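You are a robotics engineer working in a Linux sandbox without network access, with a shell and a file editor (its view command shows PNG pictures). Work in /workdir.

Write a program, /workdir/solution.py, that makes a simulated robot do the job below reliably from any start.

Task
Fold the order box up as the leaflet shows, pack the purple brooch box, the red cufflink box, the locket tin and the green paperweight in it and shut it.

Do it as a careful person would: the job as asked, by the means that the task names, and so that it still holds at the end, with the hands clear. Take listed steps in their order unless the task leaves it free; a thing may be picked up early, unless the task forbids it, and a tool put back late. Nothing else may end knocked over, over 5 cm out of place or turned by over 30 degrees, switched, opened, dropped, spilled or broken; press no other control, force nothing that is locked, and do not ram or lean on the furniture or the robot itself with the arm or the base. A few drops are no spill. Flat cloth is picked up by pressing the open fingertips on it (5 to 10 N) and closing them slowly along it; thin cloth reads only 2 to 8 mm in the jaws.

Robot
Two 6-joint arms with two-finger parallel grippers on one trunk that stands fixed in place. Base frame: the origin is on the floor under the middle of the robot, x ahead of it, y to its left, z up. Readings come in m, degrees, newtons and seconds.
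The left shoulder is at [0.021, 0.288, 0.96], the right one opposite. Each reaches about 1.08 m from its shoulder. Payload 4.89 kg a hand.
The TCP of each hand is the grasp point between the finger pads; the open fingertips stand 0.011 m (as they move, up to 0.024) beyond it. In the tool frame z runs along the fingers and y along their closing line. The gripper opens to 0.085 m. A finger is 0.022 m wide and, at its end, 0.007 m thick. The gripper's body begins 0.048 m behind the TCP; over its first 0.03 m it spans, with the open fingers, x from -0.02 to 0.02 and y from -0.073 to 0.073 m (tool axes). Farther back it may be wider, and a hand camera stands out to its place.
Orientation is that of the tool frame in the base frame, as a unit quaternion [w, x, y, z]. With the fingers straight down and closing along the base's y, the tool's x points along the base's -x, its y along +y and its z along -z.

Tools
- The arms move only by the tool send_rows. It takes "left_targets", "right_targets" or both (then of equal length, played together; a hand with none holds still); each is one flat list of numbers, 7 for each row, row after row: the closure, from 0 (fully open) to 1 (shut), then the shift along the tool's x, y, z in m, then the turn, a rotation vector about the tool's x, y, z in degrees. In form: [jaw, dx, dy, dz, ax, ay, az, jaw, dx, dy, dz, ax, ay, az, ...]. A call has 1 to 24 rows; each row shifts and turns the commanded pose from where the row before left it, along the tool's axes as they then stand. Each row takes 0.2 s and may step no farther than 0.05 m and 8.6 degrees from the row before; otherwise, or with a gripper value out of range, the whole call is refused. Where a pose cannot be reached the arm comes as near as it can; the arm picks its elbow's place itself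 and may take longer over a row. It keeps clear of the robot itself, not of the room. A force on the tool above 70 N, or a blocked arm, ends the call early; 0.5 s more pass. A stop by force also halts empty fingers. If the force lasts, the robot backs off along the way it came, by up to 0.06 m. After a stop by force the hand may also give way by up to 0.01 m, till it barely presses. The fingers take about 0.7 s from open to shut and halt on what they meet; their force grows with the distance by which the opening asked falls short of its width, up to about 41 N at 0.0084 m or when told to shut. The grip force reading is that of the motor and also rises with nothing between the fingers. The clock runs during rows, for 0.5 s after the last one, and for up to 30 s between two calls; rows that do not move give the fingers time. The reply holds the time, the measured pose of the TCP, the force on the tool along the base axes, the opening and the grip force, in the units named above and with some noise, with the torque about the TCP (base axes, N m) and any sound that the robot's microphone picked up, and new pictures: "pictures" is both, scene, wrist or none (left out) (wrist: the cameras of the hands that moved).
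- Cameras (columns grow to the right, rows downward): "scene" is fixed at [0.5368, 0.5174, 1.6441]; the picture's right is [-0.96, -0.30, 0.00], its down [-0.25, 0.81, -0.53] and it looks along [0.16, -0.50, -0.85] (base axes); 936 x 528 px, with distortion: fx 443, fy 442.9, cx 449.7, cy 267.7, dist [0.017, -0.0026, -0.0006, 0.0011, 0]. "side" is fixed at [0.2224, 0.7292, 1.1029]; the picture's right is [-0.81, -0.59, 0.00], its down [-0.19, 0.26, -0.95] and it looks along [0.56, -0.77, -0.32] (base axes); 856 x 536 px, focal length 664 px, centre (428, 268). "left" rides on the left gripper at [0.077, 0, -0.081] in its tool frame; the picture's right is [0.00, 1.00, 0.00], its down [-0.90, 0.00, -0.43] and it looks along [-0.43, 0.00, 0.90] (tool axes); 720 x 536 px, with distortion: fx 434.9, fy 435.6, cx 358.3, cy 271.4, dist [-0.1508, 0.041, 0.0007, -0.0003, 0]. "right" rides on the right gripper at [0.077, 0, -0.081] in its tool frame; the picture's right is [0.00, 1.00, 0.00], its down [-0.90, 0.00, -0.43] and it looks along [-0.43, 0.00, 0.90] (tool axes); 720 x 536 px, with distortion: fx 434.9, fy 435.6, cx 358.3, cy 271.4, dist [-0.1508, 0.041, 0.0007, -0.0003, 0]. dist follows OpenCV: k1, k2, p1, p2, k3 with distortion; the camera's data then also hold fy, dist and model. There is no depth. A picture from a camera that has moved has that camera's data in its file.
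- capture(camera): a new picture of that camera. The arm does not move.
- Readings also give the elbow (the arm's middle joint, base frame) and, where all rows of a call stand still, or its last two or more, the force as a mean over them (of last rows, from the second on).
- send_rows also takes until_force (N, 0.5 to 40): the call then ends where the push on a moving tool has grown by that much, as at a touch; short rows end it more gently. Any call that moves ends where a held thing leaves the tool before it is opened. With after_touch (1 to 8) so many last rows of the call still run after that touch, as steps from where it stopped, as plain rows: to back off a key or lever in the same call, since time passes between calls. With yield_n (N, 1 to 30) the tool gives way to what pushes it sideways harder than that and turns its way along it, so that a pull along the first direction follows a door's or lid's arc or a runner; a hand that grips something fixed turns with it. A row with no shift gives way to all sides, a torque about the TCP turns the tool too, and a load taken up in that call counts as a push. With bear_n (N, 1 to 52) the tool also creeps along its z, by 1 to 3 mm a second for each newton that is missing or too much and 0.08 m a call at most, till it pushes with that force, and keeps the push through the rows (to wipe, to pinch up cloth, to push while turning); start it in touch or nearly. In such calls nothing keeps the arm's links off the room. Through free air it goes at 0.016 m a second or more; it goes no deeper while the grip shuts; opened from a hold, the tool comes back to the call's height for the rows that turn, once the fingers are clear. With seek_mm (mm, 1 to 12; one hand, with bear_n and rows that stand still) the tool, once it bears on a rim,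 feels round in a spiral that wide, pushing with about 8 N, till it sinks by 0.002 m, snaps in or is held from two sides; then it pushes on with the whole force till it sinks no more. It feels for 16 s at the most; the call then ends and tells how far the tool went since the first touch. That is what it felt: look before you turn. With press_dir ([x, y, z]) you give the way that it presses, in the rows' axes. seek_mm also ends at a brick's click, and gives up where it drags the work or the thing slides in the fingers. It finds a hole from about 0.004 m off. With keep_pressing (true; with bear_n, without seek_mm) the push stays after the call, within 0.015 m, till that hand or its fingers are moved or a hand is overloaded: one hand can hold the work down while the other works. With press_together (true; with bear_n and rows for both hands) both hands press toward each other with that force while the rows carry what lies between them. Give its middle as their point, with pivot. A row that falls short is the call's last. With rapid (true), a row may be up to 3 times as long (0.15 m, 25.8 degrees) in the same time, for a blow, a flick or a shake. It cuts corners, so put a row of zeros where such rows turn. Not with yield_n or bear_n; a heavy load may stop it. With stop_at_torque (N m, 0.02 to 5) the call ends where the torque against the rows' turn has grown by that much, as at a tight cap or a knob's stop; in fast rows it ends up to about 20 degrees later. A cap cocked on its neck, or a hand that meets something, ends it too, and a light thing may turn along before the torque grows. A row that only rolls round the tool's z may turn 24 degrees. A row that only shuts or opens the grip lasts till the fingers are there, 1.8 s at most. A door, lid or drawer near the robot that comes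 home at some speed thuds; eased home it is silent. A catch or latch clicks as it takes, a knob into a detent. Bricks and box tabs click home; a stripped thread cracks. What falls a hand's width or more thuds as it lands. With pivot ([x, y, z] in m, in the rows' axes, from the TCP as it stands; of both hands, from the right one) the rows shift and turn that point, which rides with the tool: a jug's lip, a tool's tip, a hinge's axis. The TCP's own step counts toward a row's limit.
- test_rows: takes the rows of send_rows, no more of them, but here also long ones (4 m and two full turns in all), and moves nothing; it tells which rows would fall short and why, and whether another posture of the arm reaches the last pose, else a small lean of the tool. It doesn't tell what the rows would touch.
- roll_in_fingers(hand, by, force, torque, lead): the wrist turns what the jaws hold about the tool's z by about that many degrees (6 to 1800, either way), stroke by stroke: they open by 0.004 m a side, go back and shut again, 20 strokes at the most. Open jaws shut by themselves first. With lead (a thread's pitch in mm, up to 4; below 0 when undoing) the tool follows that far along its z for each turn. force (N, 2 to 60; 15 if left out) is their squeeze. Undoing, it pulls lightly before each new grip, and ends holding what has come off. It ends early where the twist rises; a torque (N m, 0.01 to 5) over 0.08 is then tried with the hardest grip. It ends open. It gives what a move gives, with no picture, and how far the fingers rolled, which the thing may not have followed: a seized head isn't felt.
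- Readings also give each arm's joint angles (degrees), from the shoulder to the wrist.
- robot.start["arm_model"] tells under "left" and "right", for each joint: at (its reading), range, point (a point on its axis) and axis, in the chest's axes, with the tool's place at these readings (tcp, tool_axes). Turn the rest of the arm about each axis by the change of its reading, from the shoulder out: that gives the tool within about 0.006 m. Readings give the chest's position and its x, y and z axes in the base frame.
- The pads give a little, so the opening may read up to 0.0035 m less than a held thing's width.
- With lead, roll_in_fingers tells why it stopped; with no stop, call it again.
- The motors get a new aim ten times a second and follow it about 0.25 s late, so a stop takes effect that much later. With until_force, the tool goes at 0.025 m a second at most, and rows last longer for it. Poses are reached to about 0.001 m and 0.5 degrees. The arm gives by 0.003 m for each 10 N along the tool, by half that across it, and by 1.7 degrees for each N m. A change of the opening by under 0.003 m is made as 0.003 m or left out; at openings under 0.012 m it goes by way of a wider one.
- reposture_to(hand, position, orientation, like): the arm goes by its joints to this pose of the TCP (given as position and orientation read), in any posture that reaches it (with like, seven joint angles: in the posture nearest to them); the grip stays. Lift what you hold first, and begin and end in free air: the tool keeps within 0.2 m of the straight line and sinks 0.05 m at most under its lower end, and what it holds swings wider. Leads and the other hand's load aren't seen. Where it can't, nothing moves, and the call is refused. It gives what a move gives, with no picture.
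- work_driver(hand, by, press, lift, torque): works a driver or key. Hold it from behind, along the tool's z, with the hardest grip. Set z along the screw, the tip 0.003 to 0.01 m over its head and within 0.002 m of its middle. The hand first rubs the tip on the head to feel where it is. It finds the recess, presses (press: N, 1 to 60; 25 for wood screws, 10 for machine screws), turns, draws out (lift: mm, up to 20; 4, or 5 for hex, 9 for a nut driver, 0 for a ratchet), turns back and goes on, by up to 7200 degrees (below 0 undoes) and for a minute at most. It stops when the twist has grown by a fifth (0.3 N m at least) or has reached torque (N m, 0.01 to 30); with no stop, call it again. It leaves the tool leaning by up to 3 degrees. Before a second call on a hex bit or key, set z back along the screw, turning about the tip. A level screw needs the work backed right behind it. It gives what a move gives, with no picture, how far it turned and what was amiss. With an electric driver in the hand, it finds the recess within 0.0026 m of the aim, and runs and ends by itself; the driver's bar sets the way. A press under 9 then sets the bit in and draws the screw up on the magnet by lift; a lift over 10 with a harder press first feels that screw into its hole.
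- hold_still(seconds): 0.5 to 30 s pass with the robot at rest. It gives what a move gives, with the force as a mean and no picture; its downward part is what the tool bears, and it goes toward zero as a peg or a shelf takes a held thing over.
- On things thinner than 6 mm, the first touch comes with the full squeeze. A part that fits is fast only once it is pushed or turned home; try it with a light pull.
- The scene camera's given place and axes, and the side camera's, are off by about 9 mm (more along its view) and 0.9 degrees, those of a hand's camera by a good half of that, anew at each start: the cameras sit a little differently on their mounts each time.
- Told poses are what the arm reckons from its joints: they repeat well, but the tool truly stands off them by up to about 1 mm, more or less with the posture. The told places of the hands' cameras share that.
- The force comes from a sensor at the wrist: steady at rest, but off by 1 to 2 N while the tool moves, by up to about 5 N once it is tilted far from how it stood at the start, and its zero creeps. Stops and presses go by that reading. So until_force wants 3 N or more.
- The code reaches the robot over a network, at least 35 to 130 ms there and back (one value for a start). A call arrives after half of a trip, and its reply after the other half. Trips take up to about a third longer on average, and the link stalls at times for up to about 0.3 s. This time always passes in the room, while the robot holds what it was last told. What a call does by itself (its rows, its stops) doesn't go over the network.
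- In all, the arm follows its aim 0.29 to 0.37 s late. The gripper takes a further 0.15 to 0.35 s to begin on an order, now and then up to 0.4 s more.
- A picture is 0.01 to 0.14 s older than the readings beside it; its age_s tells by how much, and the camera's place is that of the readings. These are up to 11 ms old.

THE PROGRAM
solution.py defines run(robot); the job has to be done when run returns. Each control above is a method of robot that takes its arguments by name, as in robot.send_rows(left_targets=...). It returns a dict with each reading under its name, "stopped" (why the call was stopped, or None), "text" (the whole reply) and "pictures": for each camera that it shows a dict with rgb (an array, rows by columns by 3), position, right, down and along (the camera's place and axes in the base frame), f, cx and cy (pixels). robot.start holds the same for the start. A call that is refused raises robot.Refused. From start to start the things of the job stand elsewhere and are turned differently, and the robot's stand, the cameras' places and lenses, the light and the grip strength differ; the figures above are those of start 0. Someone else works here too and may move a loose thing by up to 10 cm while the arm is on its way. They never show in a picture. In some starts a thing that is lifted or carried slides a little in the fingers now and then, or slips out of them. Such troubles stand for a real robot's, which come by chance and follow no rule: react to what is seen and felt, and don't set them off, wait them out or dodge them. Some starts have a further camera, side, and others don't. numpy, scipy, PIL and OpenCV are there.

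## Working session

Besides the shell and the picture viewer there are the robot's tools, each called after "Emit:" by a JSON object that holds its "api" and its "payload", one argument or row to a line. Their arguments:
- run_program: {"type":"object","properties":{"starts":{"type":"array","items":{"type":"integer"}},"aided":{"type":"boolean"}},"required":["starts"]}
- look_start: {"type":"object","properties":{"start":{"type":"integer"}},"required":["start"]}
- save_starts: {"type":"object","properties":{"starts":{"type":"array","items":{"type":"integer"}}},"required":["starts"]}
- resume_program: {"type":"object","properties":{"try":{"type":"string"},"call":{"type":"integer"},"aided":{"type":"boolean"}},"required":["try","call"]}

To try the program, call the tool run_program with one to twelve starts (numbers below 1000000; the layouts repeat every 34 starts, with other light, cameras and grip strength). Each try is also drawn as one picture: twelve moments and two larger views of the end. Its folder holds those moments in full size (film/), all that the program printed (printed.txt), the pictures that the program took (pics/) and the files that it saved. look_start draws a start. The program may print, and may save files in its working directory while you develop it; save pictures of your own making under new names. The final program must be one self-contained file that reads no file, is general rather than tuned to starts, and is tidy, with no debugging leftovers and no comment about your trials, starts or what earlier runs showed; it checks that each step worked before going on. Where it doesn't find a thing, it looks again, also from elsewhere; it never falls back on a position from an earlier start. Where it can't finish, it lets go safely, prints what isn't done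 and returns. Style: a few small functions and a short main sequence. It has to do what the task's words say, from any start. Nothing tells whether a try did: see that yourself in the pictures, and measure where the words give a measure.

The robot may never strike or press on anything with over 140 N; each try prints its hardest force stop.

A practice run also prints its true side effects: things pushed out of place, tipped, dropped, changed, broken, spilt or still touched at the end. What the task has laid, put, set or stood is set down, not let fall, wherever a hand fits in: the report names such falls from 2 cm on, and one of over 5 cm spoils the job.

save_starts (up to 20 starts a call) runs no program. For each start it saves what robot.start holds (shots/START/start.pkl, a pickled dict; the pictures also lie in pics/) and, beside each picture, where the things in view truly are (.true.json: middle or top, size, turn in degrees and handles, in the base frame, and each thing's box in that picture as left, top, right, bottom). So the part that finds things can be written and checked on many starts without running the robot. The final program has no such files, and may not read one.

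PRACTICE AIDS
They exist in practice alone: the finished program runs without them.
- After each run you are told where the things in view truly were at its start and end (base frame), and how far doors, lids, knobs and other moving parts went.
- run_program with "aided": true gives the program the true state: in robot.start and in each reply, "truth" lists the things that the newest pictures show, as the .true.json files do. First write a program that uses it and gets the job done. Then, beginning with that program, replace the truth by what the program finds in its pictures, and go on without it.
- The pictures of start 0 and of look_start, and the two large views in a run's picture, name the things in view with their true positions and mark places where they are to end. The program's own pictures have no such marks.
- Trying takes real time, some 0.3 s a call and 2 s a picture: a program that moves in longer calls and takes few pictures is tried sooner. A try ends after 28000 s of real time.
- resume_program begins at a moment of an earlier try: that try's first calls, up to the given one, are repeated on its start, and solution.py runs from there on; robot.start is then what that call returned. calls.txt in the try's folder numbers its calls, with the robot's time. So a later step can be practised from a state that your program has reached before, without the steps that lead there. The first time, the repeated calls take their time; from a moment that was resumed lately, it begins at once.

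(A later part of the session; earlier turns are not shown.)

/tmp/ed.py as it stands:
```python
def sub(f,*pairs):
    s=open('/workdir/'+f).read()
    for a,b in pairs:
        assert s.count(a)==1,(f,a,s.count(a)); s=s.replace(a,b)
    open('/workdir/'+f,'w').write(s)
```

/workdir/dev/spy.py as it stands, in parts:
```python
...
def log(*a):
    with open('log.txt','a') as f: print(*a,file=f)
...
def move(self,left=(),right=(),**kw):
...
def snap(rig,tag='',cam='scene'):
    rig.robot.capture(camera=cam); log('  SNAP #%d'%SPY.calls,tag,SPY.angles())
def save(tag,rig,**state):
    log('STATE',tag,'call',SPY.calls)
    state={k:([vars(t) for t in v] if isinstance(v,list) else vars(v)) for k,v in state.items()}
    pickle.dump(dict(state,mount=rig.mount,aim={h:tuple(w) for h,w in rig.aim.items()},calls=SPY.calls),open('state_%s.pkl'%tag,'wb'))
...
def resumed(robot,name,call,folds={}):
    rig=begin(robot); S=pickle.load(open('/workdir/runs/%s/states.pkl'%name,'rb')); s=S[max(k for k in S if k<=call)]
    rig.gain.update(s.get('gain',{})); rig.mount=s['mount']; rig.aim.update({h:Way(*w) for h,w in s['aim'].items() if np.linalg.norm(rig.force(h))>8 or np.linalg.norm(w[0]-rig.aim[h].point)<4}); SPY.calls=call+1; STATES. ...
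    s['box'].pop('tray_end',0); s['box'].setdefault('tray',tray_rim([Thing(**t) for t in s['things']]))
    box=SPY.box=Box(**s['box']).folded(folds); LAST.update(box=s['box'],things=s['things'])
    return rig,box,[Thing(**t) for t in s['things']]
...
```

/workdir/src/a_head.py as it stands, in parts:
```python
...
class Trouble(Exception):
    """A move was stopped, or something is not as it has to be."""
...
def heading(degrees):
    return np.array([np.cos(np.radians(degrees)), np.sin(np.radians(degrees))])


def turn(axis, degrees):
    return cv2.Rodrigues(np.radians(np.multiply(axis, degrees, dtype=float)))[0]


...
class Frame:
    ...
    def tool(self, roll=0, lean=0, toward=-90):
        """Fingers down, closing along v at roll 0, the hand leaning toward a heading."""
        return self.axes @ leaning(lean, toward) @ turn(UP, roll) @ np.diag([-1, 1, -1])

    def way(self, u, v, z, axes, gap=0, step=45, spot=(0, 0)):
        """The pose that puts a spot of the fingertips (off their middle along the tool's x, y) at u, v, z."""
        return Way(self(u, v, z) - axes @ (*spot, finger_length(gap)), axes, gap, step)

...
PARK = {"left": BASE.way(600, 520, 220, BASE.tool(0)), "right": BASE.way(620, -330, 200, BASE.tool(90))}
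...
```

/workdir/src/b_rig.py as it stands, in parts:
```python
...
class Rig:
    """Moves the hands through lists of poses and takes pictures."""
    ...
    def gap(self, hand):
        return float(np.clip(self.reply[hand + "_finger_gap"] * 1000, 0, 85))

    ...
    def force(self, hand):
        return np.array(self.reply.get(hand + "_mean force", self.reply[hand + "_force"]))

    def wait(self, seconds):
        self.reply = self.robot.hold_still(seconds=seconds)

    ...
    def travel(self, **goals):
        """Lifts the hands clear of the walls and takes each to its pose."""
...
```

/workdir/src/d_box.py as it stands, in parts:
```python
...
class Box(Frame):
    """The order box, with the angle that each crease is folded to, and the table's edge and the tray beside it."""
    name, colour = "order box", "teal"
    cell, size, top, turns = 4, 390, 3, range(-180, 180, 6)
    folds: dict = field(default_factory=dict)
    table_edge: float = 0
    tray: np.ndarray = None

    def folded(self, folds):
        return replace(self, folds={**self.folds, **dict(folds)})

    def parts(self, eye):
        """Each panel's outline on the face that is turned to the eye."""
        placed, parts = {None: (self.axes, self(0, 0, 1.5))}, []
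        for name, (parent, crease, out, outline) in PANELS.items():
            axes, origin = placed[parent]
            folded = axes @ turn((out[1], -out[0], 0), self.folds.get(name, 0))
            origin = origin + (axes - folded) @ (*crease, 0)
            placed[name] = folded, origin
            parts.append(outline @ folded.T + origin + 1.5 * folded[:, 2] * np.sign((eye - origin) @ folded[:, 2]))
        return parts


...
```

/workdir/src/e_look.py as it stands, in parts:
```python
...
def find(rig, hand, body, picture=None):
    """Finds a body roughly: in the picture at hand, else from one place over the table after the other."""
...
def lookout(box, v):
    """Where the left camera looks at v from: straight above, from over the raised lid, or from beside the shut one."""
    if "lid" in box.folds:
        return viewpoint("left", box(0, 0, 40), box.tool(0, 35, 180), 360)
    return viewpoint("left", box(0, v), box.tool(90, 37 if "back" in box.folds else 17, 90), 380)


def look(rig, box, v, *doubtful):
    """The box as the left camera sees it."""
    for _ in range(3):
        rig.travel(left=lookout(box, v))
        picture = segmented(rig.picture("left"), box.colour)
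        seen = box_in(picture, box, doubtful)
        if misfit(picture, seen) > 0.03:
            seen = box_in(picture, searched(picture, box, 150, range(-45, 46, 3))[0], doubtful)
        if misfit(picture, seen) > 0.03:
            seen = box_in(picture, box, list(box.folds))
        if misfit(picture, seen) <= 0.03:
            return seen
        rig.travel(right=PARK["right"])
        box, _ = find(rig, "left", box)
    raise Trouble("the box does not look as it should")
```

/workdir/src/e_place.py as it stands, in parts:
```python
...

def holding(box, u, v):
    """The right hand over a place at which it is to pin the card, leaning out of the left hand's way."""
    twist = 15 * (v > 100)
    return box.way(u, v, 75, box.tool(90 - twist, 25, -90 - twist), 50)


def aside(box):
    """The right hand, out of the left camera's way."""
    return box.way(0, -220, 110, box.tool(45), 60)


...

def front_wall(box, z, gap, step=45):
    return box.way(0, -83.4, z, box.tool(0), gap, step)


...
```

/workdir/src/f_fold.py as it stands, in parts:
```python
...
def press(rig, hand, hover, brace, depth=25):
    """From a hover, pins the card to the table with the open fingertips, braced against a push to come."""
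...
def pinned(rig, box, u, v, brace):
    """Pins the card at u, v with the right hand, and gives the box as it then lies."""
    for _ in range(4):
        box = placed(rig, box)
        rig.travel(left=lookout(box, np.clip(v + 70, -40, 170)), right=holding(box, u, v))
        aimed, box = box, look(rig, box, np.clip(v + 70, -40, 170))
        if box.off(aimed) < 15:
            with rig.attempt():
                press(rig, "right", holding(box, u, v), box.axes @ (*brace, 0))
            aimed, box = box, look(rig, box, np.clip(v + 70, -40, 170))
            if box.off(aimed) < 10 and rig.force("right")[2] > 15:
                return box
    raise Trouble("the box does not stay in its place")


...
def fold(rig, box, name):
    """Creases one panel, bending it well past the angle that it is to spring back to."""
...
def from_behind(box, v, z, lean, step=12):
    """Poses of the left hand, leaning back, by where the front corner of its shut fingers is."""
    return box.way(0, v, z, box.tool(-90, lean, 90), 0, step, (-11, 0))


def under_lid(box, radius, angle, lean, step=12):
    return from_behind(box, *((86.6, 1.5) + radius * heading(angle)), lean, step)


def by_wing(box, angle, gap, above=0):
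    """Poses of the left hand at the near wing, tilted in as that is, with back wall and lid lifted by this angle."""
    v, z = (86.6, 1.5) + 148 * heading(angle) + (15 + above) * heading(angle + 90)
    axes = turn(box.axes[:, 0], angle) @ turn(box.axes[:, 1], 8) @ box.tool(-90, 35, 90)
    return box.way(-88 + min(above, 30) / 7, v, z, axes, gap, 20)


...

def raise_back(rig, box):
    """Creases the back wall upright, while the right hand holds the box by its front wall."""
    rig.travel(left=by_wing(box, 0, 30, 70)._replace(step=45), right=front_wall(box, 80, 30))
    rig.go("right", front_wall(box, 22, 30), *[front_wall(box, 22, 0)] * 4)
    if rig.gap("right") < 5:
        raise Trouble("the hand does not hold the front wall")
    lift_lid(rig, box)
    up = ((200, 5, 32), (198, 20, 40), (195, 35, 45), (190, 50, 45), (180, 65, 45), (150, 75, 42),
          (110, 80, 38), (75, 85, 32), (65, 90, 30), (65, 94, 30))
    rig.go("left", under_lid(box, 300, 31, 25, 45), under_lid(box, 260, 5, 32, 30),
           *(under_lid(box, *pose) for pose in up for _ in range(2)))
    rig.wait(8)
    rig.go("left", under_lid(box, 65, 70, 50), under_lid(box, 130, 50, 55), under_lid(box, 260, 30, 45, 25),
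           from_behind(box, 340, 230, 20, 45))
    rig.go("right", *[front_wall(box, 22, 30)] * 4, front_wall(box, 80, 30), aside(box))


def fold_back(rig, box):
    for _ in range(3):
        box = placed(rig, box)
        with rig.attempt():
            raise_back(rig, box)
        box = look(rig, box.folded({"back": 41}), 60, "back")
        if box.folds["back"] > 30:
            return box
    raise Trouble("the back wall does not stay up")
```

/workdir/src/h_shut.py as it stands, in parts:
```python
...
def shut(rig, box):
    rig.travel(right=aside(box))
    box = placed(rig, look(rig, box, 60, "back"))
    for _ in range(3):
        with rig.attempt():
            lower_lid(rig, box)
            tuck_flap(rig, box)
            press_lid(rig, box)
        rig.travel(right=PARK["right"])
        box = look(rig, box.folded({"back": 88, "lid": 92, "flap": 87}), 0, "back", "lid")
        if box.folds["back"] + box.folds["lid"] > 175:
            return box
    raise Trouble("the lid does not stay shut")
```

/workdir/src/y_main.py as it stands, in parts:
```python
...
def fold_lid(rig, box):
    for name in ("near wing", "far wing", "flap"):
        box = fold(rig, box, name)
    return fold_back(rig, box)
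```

```bash
cd /workdir; python3 - <<'P'
from PIL import Image
import glob
fs=sorted(glob.glob('runs/003_start0/pics/0*_right.png')+glob.glob('runs/003_start0/pics/0*_left.png'))[:12]
W=Image.new('RGB',(4*360,3*268))
for i,f in enumerate(fs):
    W.paste(Image.open(f).resize((360,268)),((i%4)*360,(i//4)*268)); print(i,f)
W.save('/tmp/s.png')
P
```

```text
0 runs/003_start0/pics/000_left.png
1 runs/003_start0/pics/000_right.png
2 runs/003_start0/pics/002_right.png
3 runs/003_start0/pics/005_right.png
4 runs/003_start0/pics/007_right.png
5 runs/003_start0/pics/009_right.png
6 runs/003_start0/pics/012_right.png
7 runs/003_start0/pics/014_right.png
8 runs/003_start0/pics/018_left.png
9 runs/003_start0/pics/020_left.png
10 runs/003_start0/pics/022_left.png
11 runs/003_start0/pics/029_left.png
```

View /tmp/s.png

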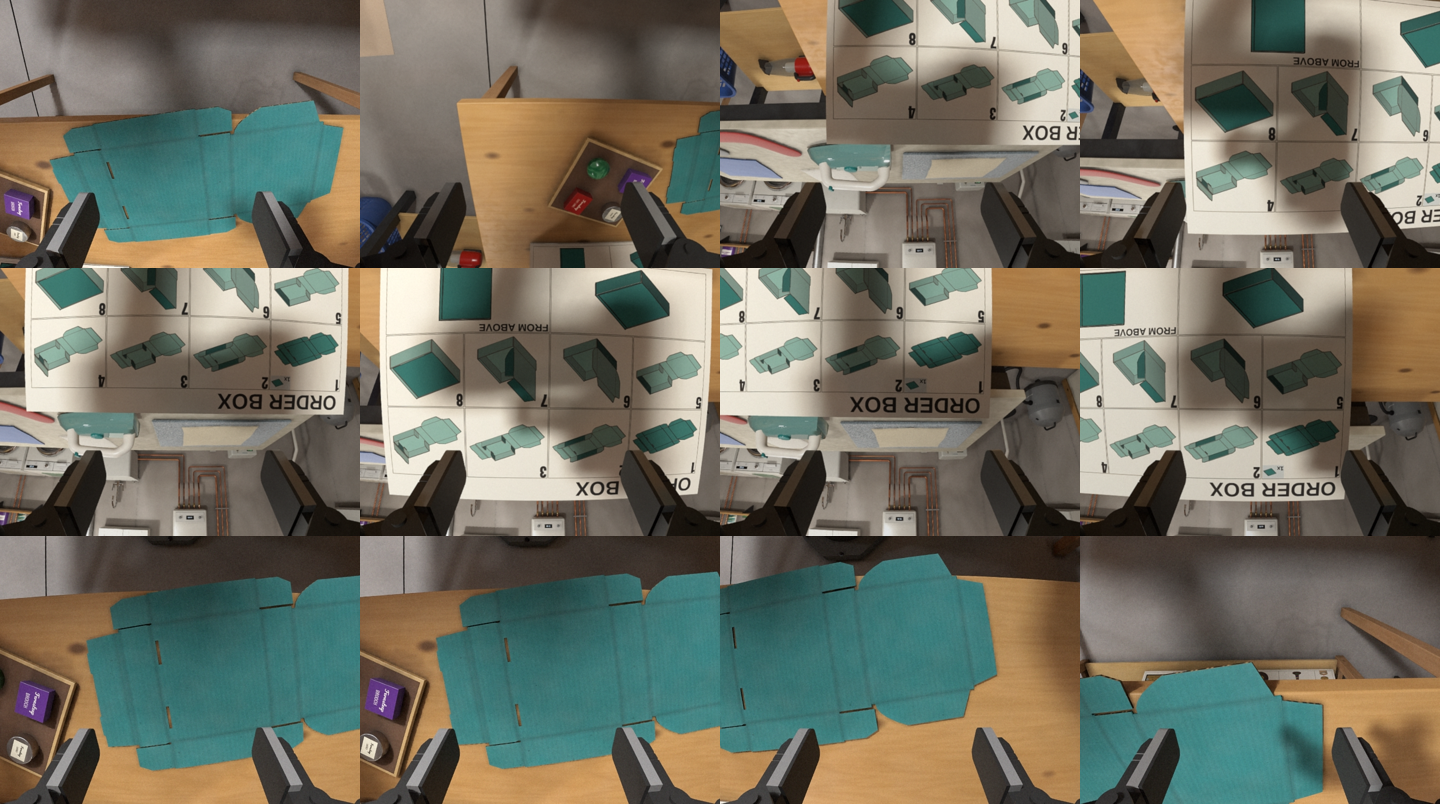

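```bash
cd /workdir; python3 - <<'P'
from PIL import Image
Image.open('runs/003_start0/pics/009_right.png').rotate(180).resize((1440,1072),Image.LANCZOS).save('/tmp/s.png')
P
```

```text
(no output)
```

View /tmp/s.png

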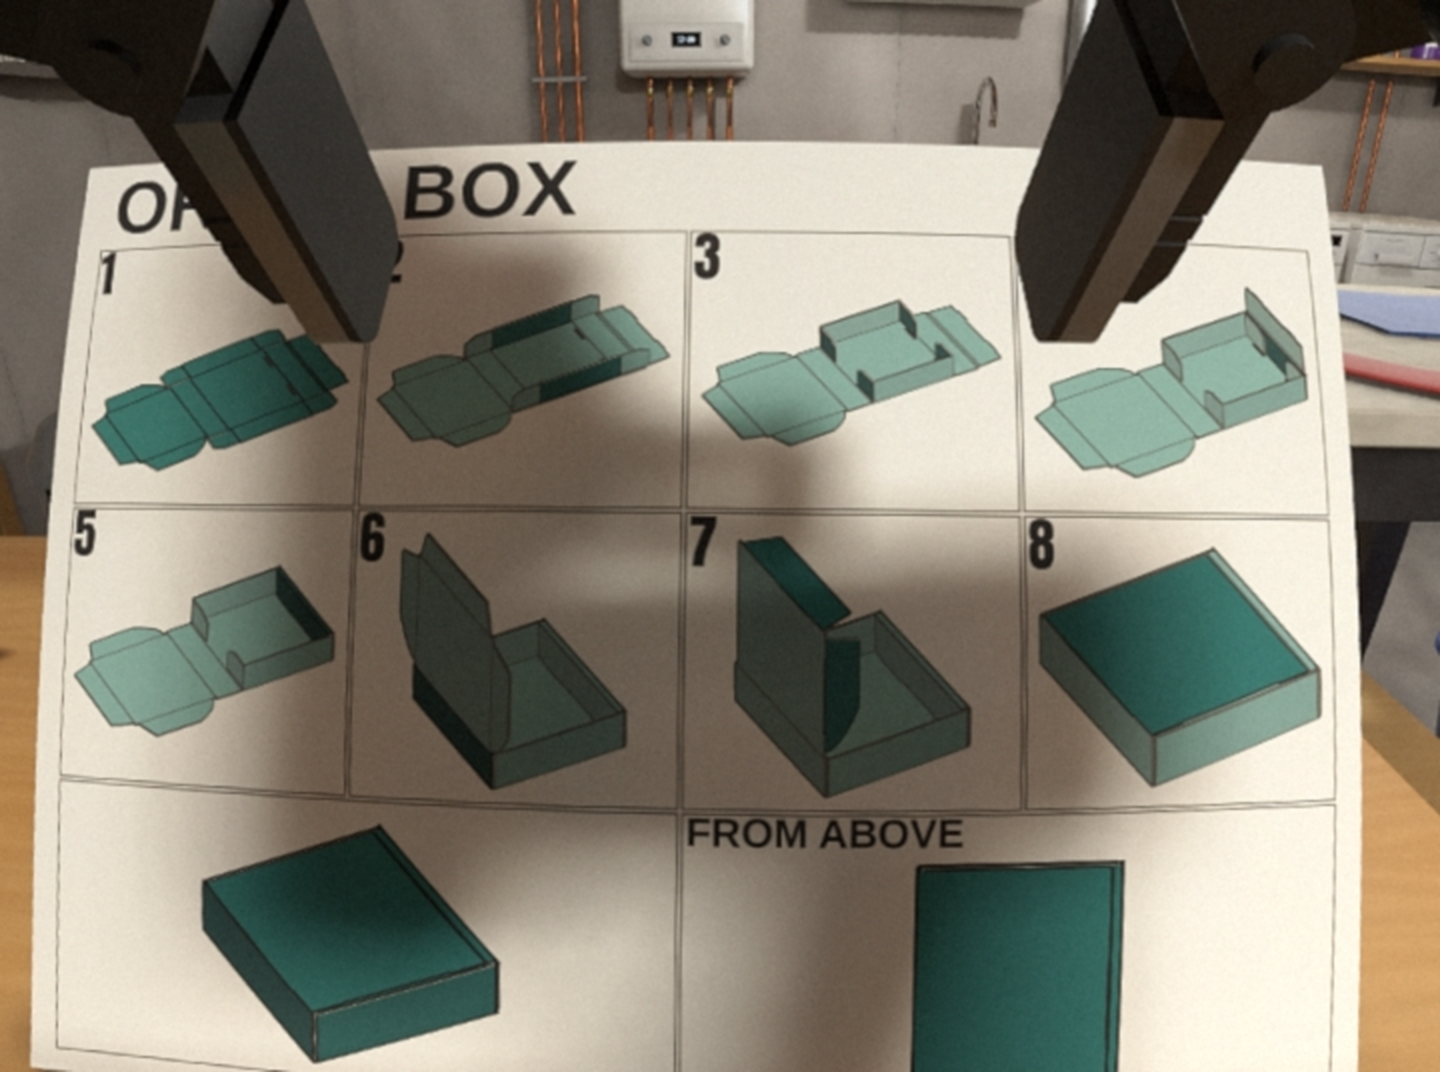

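```bash
cd /workdir; cp -r src /tmp/src_v1; mkdir -p dev/v1; cp src/*.py dev/v1/; cat /tmp/ed.py; cat dev/r_x.py; sed -n 1,200p dev/mock.py; grep -n "BODY\|LID" runs/046*/log.txt
```

```text
def sub(f,*pairs):
    s=open('/workdir/'+f).read()
    for a,b in pairs:
        assert s.count(a)==1,(f,a,s.count(a)); s=s.replace(a,b)
    open('/workdir/'+f,'w').write(s)
_lift=lift_lid
def lift_lid(rig,box):
    _lift(rig,box); snap(rig)
def run(robot):
    rig,box,things=resumed(robot,'039_start45',128)
    try:
        box=fold_lid(rig,box); log('LID',SPY.calls)
    except Trouble as e:
        log('TROUBLE',e,[f.name for f in traceback.extract_tb(e.__traceback__)]); print(e)
"""kinematic dry run of the plan on all layouts: reach, joint range, hand-hand and hand-leaflet clearance"""
import sys; sys.path.insert(0,'/workdir/dev')
import kin, data, pickle, collections
from data import *
L=pickle.load(open('/workdir/dev/layouts.pkl','rb'))
EDGE={2:625,4:575,9:575,11:575,26:575,28:575,29:575}
def joints(hand,p,R):
    f=R[:,2]; w=p-242*f-SHOULDER[hand]; sg=np.sign(SHOULDER[hand][1])
    sw=np.arctan2(w[1],w[0])+np.arcsin(134/np.hypot(*w[:2]))*sg
    o=np.array([np.cos(sw),np.sin(sw),0]); side=np.cross(UP,o); a,b=o@f,f[2]
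    n=(-b*o+a*UP)/np.hypot(a,b); c=w-100*n; d=np.hypot(c@o,c[2])
    q6=np.degrees(np.arctan2(R[:,1]@n,-R[:,0]@n))
    W=w+SHOULDER[hand]
    return d,q6,[W-100*n,W-100*n+sg*127*side,W-100*n+sg*127*side-120*c/np.linalg.norm(c)]
def spheres(hand,p,R,g):
    S=[(0,s*(g/2+3),12,10) for s in(-1,1)]+[(0,s*(g/2+12),-25,17) for s in(-1,1)]+[(0,0,-80,42),(0,0,-125,40),(0,0,-175,42),(0,0,-242,62),(77,0,-88,27)]
    S=np.array(S,float); P=S[:,:3]@R.T+p
    return np.vstack([P,joints(hand,p,R)[2]]),np.r_[S[:,3],60,60,50]
class Mock:
    def __init__(s,i):
        st=pickle.load(open(f'/workdir/shots/{i}/start.pkl','rb')); s.p={h:np.array(st[h+'_position'])*1000-TABLE for h in HANDS}
        s.R={h:np.diag([-1.,1,-1]) for h in HANDS}; s.g={h:85. for h in HANDS}; s.t=0; s.notes={}; s.held=0; s.calls=0
    def tag(s):
        f=sys._getframe(2); names=[]
        while f: names.append(f.f_code.co_name); last=f; f=f.f_back
        return [n for n in names if n not in('go','move','travel','send_rows','reply','wait','tag')][0]
    def note(s,k,v,worst=min): s.notes[k]=worst(s.notes.get(k,v),v)
    def reply(s):
        r={'stopped':None,'text':'','clock':s.t}; tag=s.tag()
        for h in HANDS:
            r[h+'_position']=(s.p[h]+TABLE)/1000; r[h+'_orientation']=np.roll(Rotation.from_matrix(s.R[h]).as_quat(),1)
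            g=s.g[h]
            if g==0 and tag in('slide','roll_front','raise_back','lift_lid'): g=9 if h=='right' else 3
            if tag in('pick','put','look') and g<50 and h=='right': g+=9
            r[h+'_finger_gap']=g/1000; r[h+'_force']=[0,0,40]
            if tag=='seat_front': r[h+'_position']=r[h+'_position']+(0,0,0.009)
        return r
    def hold_still(s,seconds): s.t+=seconds; s.calls+=1; return s.reply()
    def send_rows(s,pictures,until_force=None,**rows):
        rows={k[:-8]:np.reshape(v,(-1,7)) for k,v in rows.items()}; tag=s.tag(); s.t+=0.6; s.calls+=1
        for k in range(len(next(iter(rows.values())))):
            s.t+=0.2
            for h,r in rows.items():
                r=r[k]; assert 0<=r[0]<=1 and np.linalg.norm(r[1:4])<=0.05 and np.linalg.norm(r[4:])<=8.6,(tag,r)
                s.p[h]=s.p[h]+s.R[h]@r[1:4]*1000; s.R[h]=s.R[h]@turn(r[4:],1); s.g[h]=85*(1-r[0])
                d,q6,_=joints(h,s.p[h],s.R[h])
                if d>812: s.note(('reach',h,tag),round(d),max)
                if abs(q6)>165: s.note(('q6',h,tag),round(abs(q6)),max)
                P,r=spheres(h,s.p[h],s.R[h],s.g[h]); m=(P[:,0]+r-(s.edge+365+0.35*np.maximum(P[:,2],0)))[P[:,2]-r<275]
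                if len(m) and m.max()>-5: s.note(('leaflet',h,tag),round(m.max()),max)
            (A,a),(B,b)=(spheres(h,s.p[h],s.R[h],s.g[h]) for h in HANDS)
            D=np.linalg.norm(A[:,None]-B,axis=2)-a[:,None]-b
            if D.min()<15: s.note(('hands',tag),(round(D.min()),*map(int,np.unravel_index(D.argmin(),D.shape))))
        return s.reply()
def one(i):
    l=L[i]; T=l['T']; m=Mock(i); m.edge=EDGE.get(i,575 if l['edge']<600 else 625); rig=Rig(m); true=Box(*l['pose'])
    real={th.name:th.at(*np.multiply(T[th.name]['centre'][:2],1000),T[th.name]['yaw']) for th in THINGS}
    done=set(); D=data.__dict__; rig.picture=lambda h:{'x':1}
    D.update(balanced=lambda r,h:{},segmented=lambda p,c:p,box_in=lambda p,b,d:b,misfit=lambda p,b:0.01*(b.folds.get('front',1)==0),remounted=lambda p,e:p,table_edge=lambda *a:m.edge+7,fitted=lambda v,x,s:x,
      searched=lambda p,b,*a:(true if isinstance(b,Box) else real[b.name],1),spotted=lambda p,b,w:true if isinstance(b,Box) else b if w==130 or (w==60 and b.name in done) else None if w==60 else real[b.name])
    places=[]; slide0=D.setdefault('slide0',D['between'])
    def slide(box,goal):
        c=np.mean([(t.x,t.y) for t in real.values()],0); tray=Frame(*c,real['locket tin'].yaw); worst=99
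        for pl in np.linspace((box.x,box.y,box.yaw),(goal.x,goal.y,goal.yaw),20):
            P=np.vstack(box.at(*pl).parts(np.array([0,0,1e4]))); P=P[P[:,2]<14]
            worst=min(worst,(abs(tray.local(P)[:,:2]).max(1)-95).min())
        places.append((round(goal.x-m.edge),round(goal.y),'t%d'%worst,round(D['slack'](goal)))); return slide0(box,goal)
    D['between']=slide; grips=[]; grip0=D.setdefault('grip0',D['grip_on'])
    def grip(t,b,o): done.add(t.name); g=grip0(t,b,o); grips.append((round(g[0]),g[1],round(t.width(g[0]+90)))); return g
    D['grip_on']=grip
    try:
        box,things=survey(rig); box=fold_body(rig,box); box=fold_lid(rig,box)
        box=pack(rig,box,things)
        shut(rig,box)
    except Trouble as e: print('  TROUBLE',e)
    print(i,'t%d'%m.t,m.calls,places,grips,{' '.join(k):v for k,v in m.notes.items() if k[0]!='hands' or 'v' in sys.argv or k[1] not in('tuck_flap','press_lid')})
for i in [int(a) for a in sys.argv[1:] if a.isdigit()] or range(34): one(i)
runs/046_start136/log.txt:107:BODY 131
runs/046_start136/log.txt:160:LID 192
runs/046_start138/log.txt:109:BODY 134
runs/046_start138/log.txt:161:LID 194
runs/046_start148/log.txt:108:BODY 134
runs/046_start148/log.txt:152:LID 188
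runs/046_start154/log.txt:99:BODY 127
runs/046_start154/log.txt:151:LID 187
```

```bash
cd /workdir; python3 - <<'P'
import sys; sys.path.insert(0,'/tmp')
from ed import sub
sub('src/d_box.py',
('''    folds: dict = field(default_factory=dict)
''','''    folds: dict = field(default_factory=dict)
    tipped: bool = False  # the lid is held down on the table, so that the back wall's crease lifts the floor
'''),
('''        placed, parts = {None: (self.axes, self(0, 0, 1.5))}, []
''','''        floor = self.axes @ turn((-1, 0, 0), self.tipped and self.folds["back"])
        placed, parts = {None: (floor, self(0, 86.6, 1.5) - 86.6 * floor[:, 1])}, []
'''))
sub('src/e_look.py',
('''37 if "back" in box.folds else 17, 90), 380)''','''37 if "back" in box.folds and v < 100 else 17, 90), 380)'''),
('''    """The box as the left camera sees it."""
    for _ in range(3):
        rig.travel(left=lookout(box, v))
''','''    """The box as the left camera sees it."""
    raised = "back" in box.folds
    doubtful = ("back",) * raised + doubtful
    for _ in range(3):
        rig.travel(left=lookout(box, v))
        box = replace(box, tipped=raised and rig.force("right")[2] > 15)
'''),
('''        rig.travel(right=PARK["right"])
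        box, _ = find(rig, "left", box)
    raise Trouble("the box does not look''','''        box = untipped(rig, box)
        rig.travel(right=PARK["right"])
        box, _ = find(rig, "left", box)
    raise Trouble("the box does not look'''),
('''def look(rig, box, v, *doubtful):''','''def untipped(rig, box):
    """Takes the right hand off the lid gently, so that the floor sinks back on the table."""
    if box.tipped:
        aim = rig.aim["right"]
        rig.go("right", *(aim._replace(point=aim.point + box.axes @ shift, step=6) for shift in ((0, 0, 40), (0, -27, 100))))
    return replace(box, tipped=False)


def look(rig, box, v, *doubtful):'''))
sub('src/e_place.py',
('''def holding(box, u, v):
    """The right hand over a place at which it is to pin the card, leaning out of the left hand's way."""
    twist = 15 * (v > 100)
    return box.way(u, v, 75, box.tool(90 - twist, 25, -90 - twist), 50)
''','''def holding(box, u, v, z=75, step=45):
    """The right hand over a place at which it is to pin the card, leaning out of the left hand's way."""
    twist, slant = (15, 0.45) if v > 100 else (0, 0)  # the lid swings back as it goes down
    return box.way(u, v - slant * (z - 15), z, box.tool(90 - twist, 25, -90 - twist), 50, step)
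'''),
('''def front_wall(box, z, gap, step=45):
    return box.way(0, -83.4, z, box.tool(0), gap, step)
''','''def front_wall(box, z, gap, step=45, tilt=0):
    v, z = (-88, 0) + 4.6 * heading(tilt) + z * heading(tilt + 90)
    return box.way(0, v, z, box.tool(0, tilt), gap, step)
'''))
s=open('src/f_fold.py').read()
a=s.index('def by_wing'); b=s.index('def fold_back')
s=s[:a]+'''def raise_back(rig, box):
    """Creases the back wall upright. The right hand holds the box, and tilts it to let the left one under the lid."""
    rig.travel(left=from_behind(box, 390, 230, 20, 45), right=front_wall(box, 80, 30))
    rig.move(left=[from_behind(box, 390, 110, 45, 45)], right=[front_wall(box, 22, 30), *[front_wall(box, 22, 0)] * 4])
    if rig.gap("right") < 5:
        raise Trouble("the hand does not hold the front wall")
    tilts = [front_wall(box, 22, 0, tilt=tilt) for tilt in np.linspace(0, 35, 15)]
    rig.go("right", *tilts)
    rig.go("left", under_lid(box, 215, 28, 48, 25))
    rig.go("right", *tilts[::-1])
    up = ((205, 40, 48), (190, 50, 45), (180, 65, 45), (150, 75, 42), (110, 80, 38), (75, 85, 32), (65, 90, 30), (65, 94, 30))
    rig.go("left", *(under_lid(box, *pose) for pose in up for _ in range(2)))
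    rig.wait(8)
    rig.go("left", under_lid(box, 65, 70, 50), under_lid(box, 130, 50, 55), under_lid(box, 290, 30, 45, 25),
           from_behind(box, 370, 230, 20, 45))
    rig.go("right", *[front_wall(box, 22, 30)] * 4, front_wall(box, 80, 30), aside(box))


'''+s[b:]
open('src/f_fold.py','w').write(s)
sub('src/f_fold.py',
('''        box = placed(rig, box)
        rig.travel(left=lookout(box, np.clip(v + 70''','''        box = placed(rig, untipped(rig, box))
        rig.travel(left=lookout(box, np.clip(v + 70'''),
('''                press(rig, "right", holding(box, u, v), box.axes''','''                rig.go("right", holding(box, u, v))
                press(rig, "right", holding(box, u, v, 15, 8), box.axes'''),
('''{"back": 41}), 60, "back")''','''{"back": 41}), 60)'''))
sub('src/h_shut.py',('''look(rig, box, 60, "back"))''','''look(rig, box, 60))'''),('''0, "back", "lid")''','''0, "lid")'''))
sub('src/y_main.py',('''    for name in ("near wing", "far wing", "flap"):
        box = fold(rig, box, name)
    return fold_back(rig, box)
''','''    box = fold_back(rig, box)
    for name in ("near wing", "far wing", "flap"):
        box = fold(rig, box, name)
    return look(rig, untipped(rig, box), 60)
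'''))
P
cat > dev/r_x.py <<'E'
_go=Rig.go
def go(self,hand,*ways,**kw):
    r=_go(self,hand,*ways,**kw)
    if sys._getframe(1).f_code.co_name in('raise_back','press','untipped'): snap(self,cam='side' if 'side' in SPY.start['pictures'] else 'scene')
    return r
Rig.go=go
def run(robot):
    rig,box,things=resumed(robot,'039_start45',128)
    try:
        box=fold_lid(rig,box); log('LID',SPY.calls)
    except Trouble as e:
        log('TROUBLE',e,[f.name for f in traceback.extract_tb(e.__traceback__)]); print(e)
E
sed -i "s/s\['box'\].pop('tray_end',0);/s['box'].pop('tray_end',0);/" dev/spy.py; dev/mk r_x.py; sed -n 1,12p dev/data.py; timeout 500 python3 dev/mock.py 0 2 11 26
```

```text
import glob,json,pickle,re,sys,os
src=''.join(open(f).read() for f in sorted(glob.glob('/workdir/src/[a-y]_*.py')))
exec(compile(src,'src','exec'))
np.set_printoptions(suppress=True, linewidth=200)
def load(path):
    path=path.replace('.png','')
    p=json.load(open(path+'.json')); p['rgb']=cv2.imread(path+'.png')[:,:,::-1].copy()
    p['position']=np.array(p['position'])*1000-TABLE
    p['axes']=np.column_stack([p['right'],p['down'],p['along']]); p['camera']=path.split('_')[-1]; p['path']=path
    A=np.column_stack([-0.9*p['axes'][:,1]-0.43*p['axes'][:,2],p['axes'][:,0],-0.43*p['axes'][:,1]+0.9*p['axes'][:,2]]); o=p['position']-A@CAMERA_MOUNT; gap=85
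    p['hands']=hand_shape(Way(o,A,85,0))[:2] if p['camera'] in HANDS else []
    return p
0 t655 231 [(103, 75, 't13', 22), (113, 205, 't17', 9), (113, 30, 't55', 9)] [(71, 0, 52), (-29, 0, 40), (67, 0, 49), (67, 0, 46)] {'hands bend_in': (8, 8, 4)}
2 t660 232 [(73, 95, 't15', 25), (113, 205, 't19', 9), (113, 40, 't15', 9)] [(72, 0, 52), (-28, 0, 40), (68, 0, 49), (68, 6, 46)] {'hands bend_in': (8, 8, 4), 'leaflet right pick': -3}
11 t634 222 [(113, 105, 't46', 9)] [(50, 0, 52), (40, 0, 40), (76, 0, 49), (76, 0, 46)] {'hands bend_in': (8, 8, 4)}
26 t639 225 [(93, 75, 't4', 25), (113, 105, 't15', 9)] [(35, 0, 52), (115, 0, 40), (76, 0, 49), (76, 0, 46)] {'hands bend_in': (8, 8, 4)}
```

Emit:
{"api": "resume_program", "payload": {
  "try": "039_start45",
  "call": 128,
  "aided": true
}}

```text
start 45: the program ran to its end; ended at 553 s after 85 calls; force stops 0; side effects: none; picture: runs/048_start45/film.png
truly, at the start (base frame, m): order box middle [0.754, 0.038, 0.741], turned -7.0 degrees; purple brooch box middle [0.681, -0.35, 0.762], turned 50.0 degrees; order box inside top [0.754, 0.04, 0.743], turned -7.0 degrees; red cufflink box middle [0.808, -0.348, 0.762], turned 40.0 degrees; locket tin middle [0.743, -0.285, 0.761], turned 46.0 degrees; green paperweight middle [0.745, -0.412, 0.762], turned 46.0 degrees; order box left side middle [0.635, 0.052, 0.741], turned to 0.0 degrees (shut 90.0, open 0.0); order box left back ear middle [0.649, 0.162, 0.741], turned to 0.0 degrees (shut 90.0, open 0.0); order box left front ear middle [0.622, -0.059, 0.741], turned to -0.0 degrees (shut 90.0, open 0.0); brown project board middle [0.744, -0.349, 0.746], turned 46.0 degrees; order box left lid wing middle [0.672, 0.27, 0.741], turned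 to 0.0 degrees (shut 90.0, open 0.0); order box back wall middle [0.767, 0.149, 0.741], turned to -0.0 degrees (shut 90.0, open 0.0); order box front wall middle [0.741, -0.072, 0.741], turned to -0.0 degrees (shut 90.0, open 0.0); order box lid middle [0.779, 0.254, 0.741], turned to 0.0 degrees (shut 90.0, open 0.0); order box wall top middle [0.737, -0.1, 0.741], turned to -0.0 degrees (shut 90.0, open 0.0); order box inner wall middle [0.734, -0.127, 0.741], turned to -0.0 degrees (shut 90.0, open 0.0)
truly, at the end (base frame, m): order box middle [0.696, 0.12, 0.741], turned 0.0 degrees; purple brooch box middle [0.681, -0.35, 0.762], turned 50.0 degrees; order box inside top [0.696, 0.122, 0.743], turned 0.0 degrees; red cufflink box middle [0.808, -0.348, 0.762], turned 40.0 degrees; locket tin middle [0.743, -0.285, 0.761], turned 46.0 degrees; green paperweight middle [0.745, -0.412, 0.762], turned 46.0 degrees; brown project board middle [0.744, -0.349, 0.746], turned 46.0 degrees; order box lid flap middle [0.697, 0.376, 0.89], turned to 51.5 degrees (shut 90.0, open 0.0); order box right lid wing middle [0.784, 0.302, 0.837], turned to 97.9 degrees (shut 90.0, open 0.0); order box left lid wing middle [0.609, 0.302, 0.837], turned to 97.4 degrees (shut 90.0, open 0.0); order box lid middle [0.697, 0.311, 0.82], turned to 0.6 degrees (shut 90.0, open 0.0); order box right back ear middle [0.762, 0.202, 0.765], turned to 91.3 degrees (shut 90.0, open 0.0); order box back wall middle [0.696, 0.227, 0.756], turned to 36.8 degrees (shut 90.0, open 0.0); order box left back ear middle [0.63, 0.203, 0.765], turned to 90.6 degrees (shut 90.0, open 0.0); order box wall top middle [0.695, 0.037, 0.791], turned to 84.6 degrees (shut 90.0, open 0.0); order box right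 side middle [0.79, 0.12, 0.766], turned to 91.4 degrees (shut 90.0, open 0.0)
truly, parts that move: order box left side turns from 90 (shut) to 0 (open) degrees: 0 at the start, 0 to 91.5 on the way, 91.4 at the end; order box left back ear turns from 90 (shut) to 0 (open) degrees: 0 at the start, 0 to 91.3 on the way, 90.6 at the end; order box left front ear turns from 90 (shut) to 0 (open) degrees: -0 at the start, -0 to 89.6 on the way, 89.6 at the end; order box left lid wing turns from 90 (shut) to 0 (open) degrees: 0 at the start, -0.2 to 163.5 on the way, 97.4 at the end; order box back wall turns from 90 (shut) to 0 (open) degrees: -0 at the start, -2.1 to 90.6 on the way, 36.8 at the end; order box front wall turns from 90 (shut) to 0 (open) degrees: -0 at the start, -0 to 90.4 on the way, 89.4 at the end; order box lid turns from 90 (shut) to 0 (open) degrees: 0 at the start, -1 to 13.5 on the way, 0.6 at the end; order box wall top turns from 90 (shut) to 0 (open) degrees: -0 at the start, -0 to 85.4 on the way, 84.6 at the end
the box does not look as it should
```

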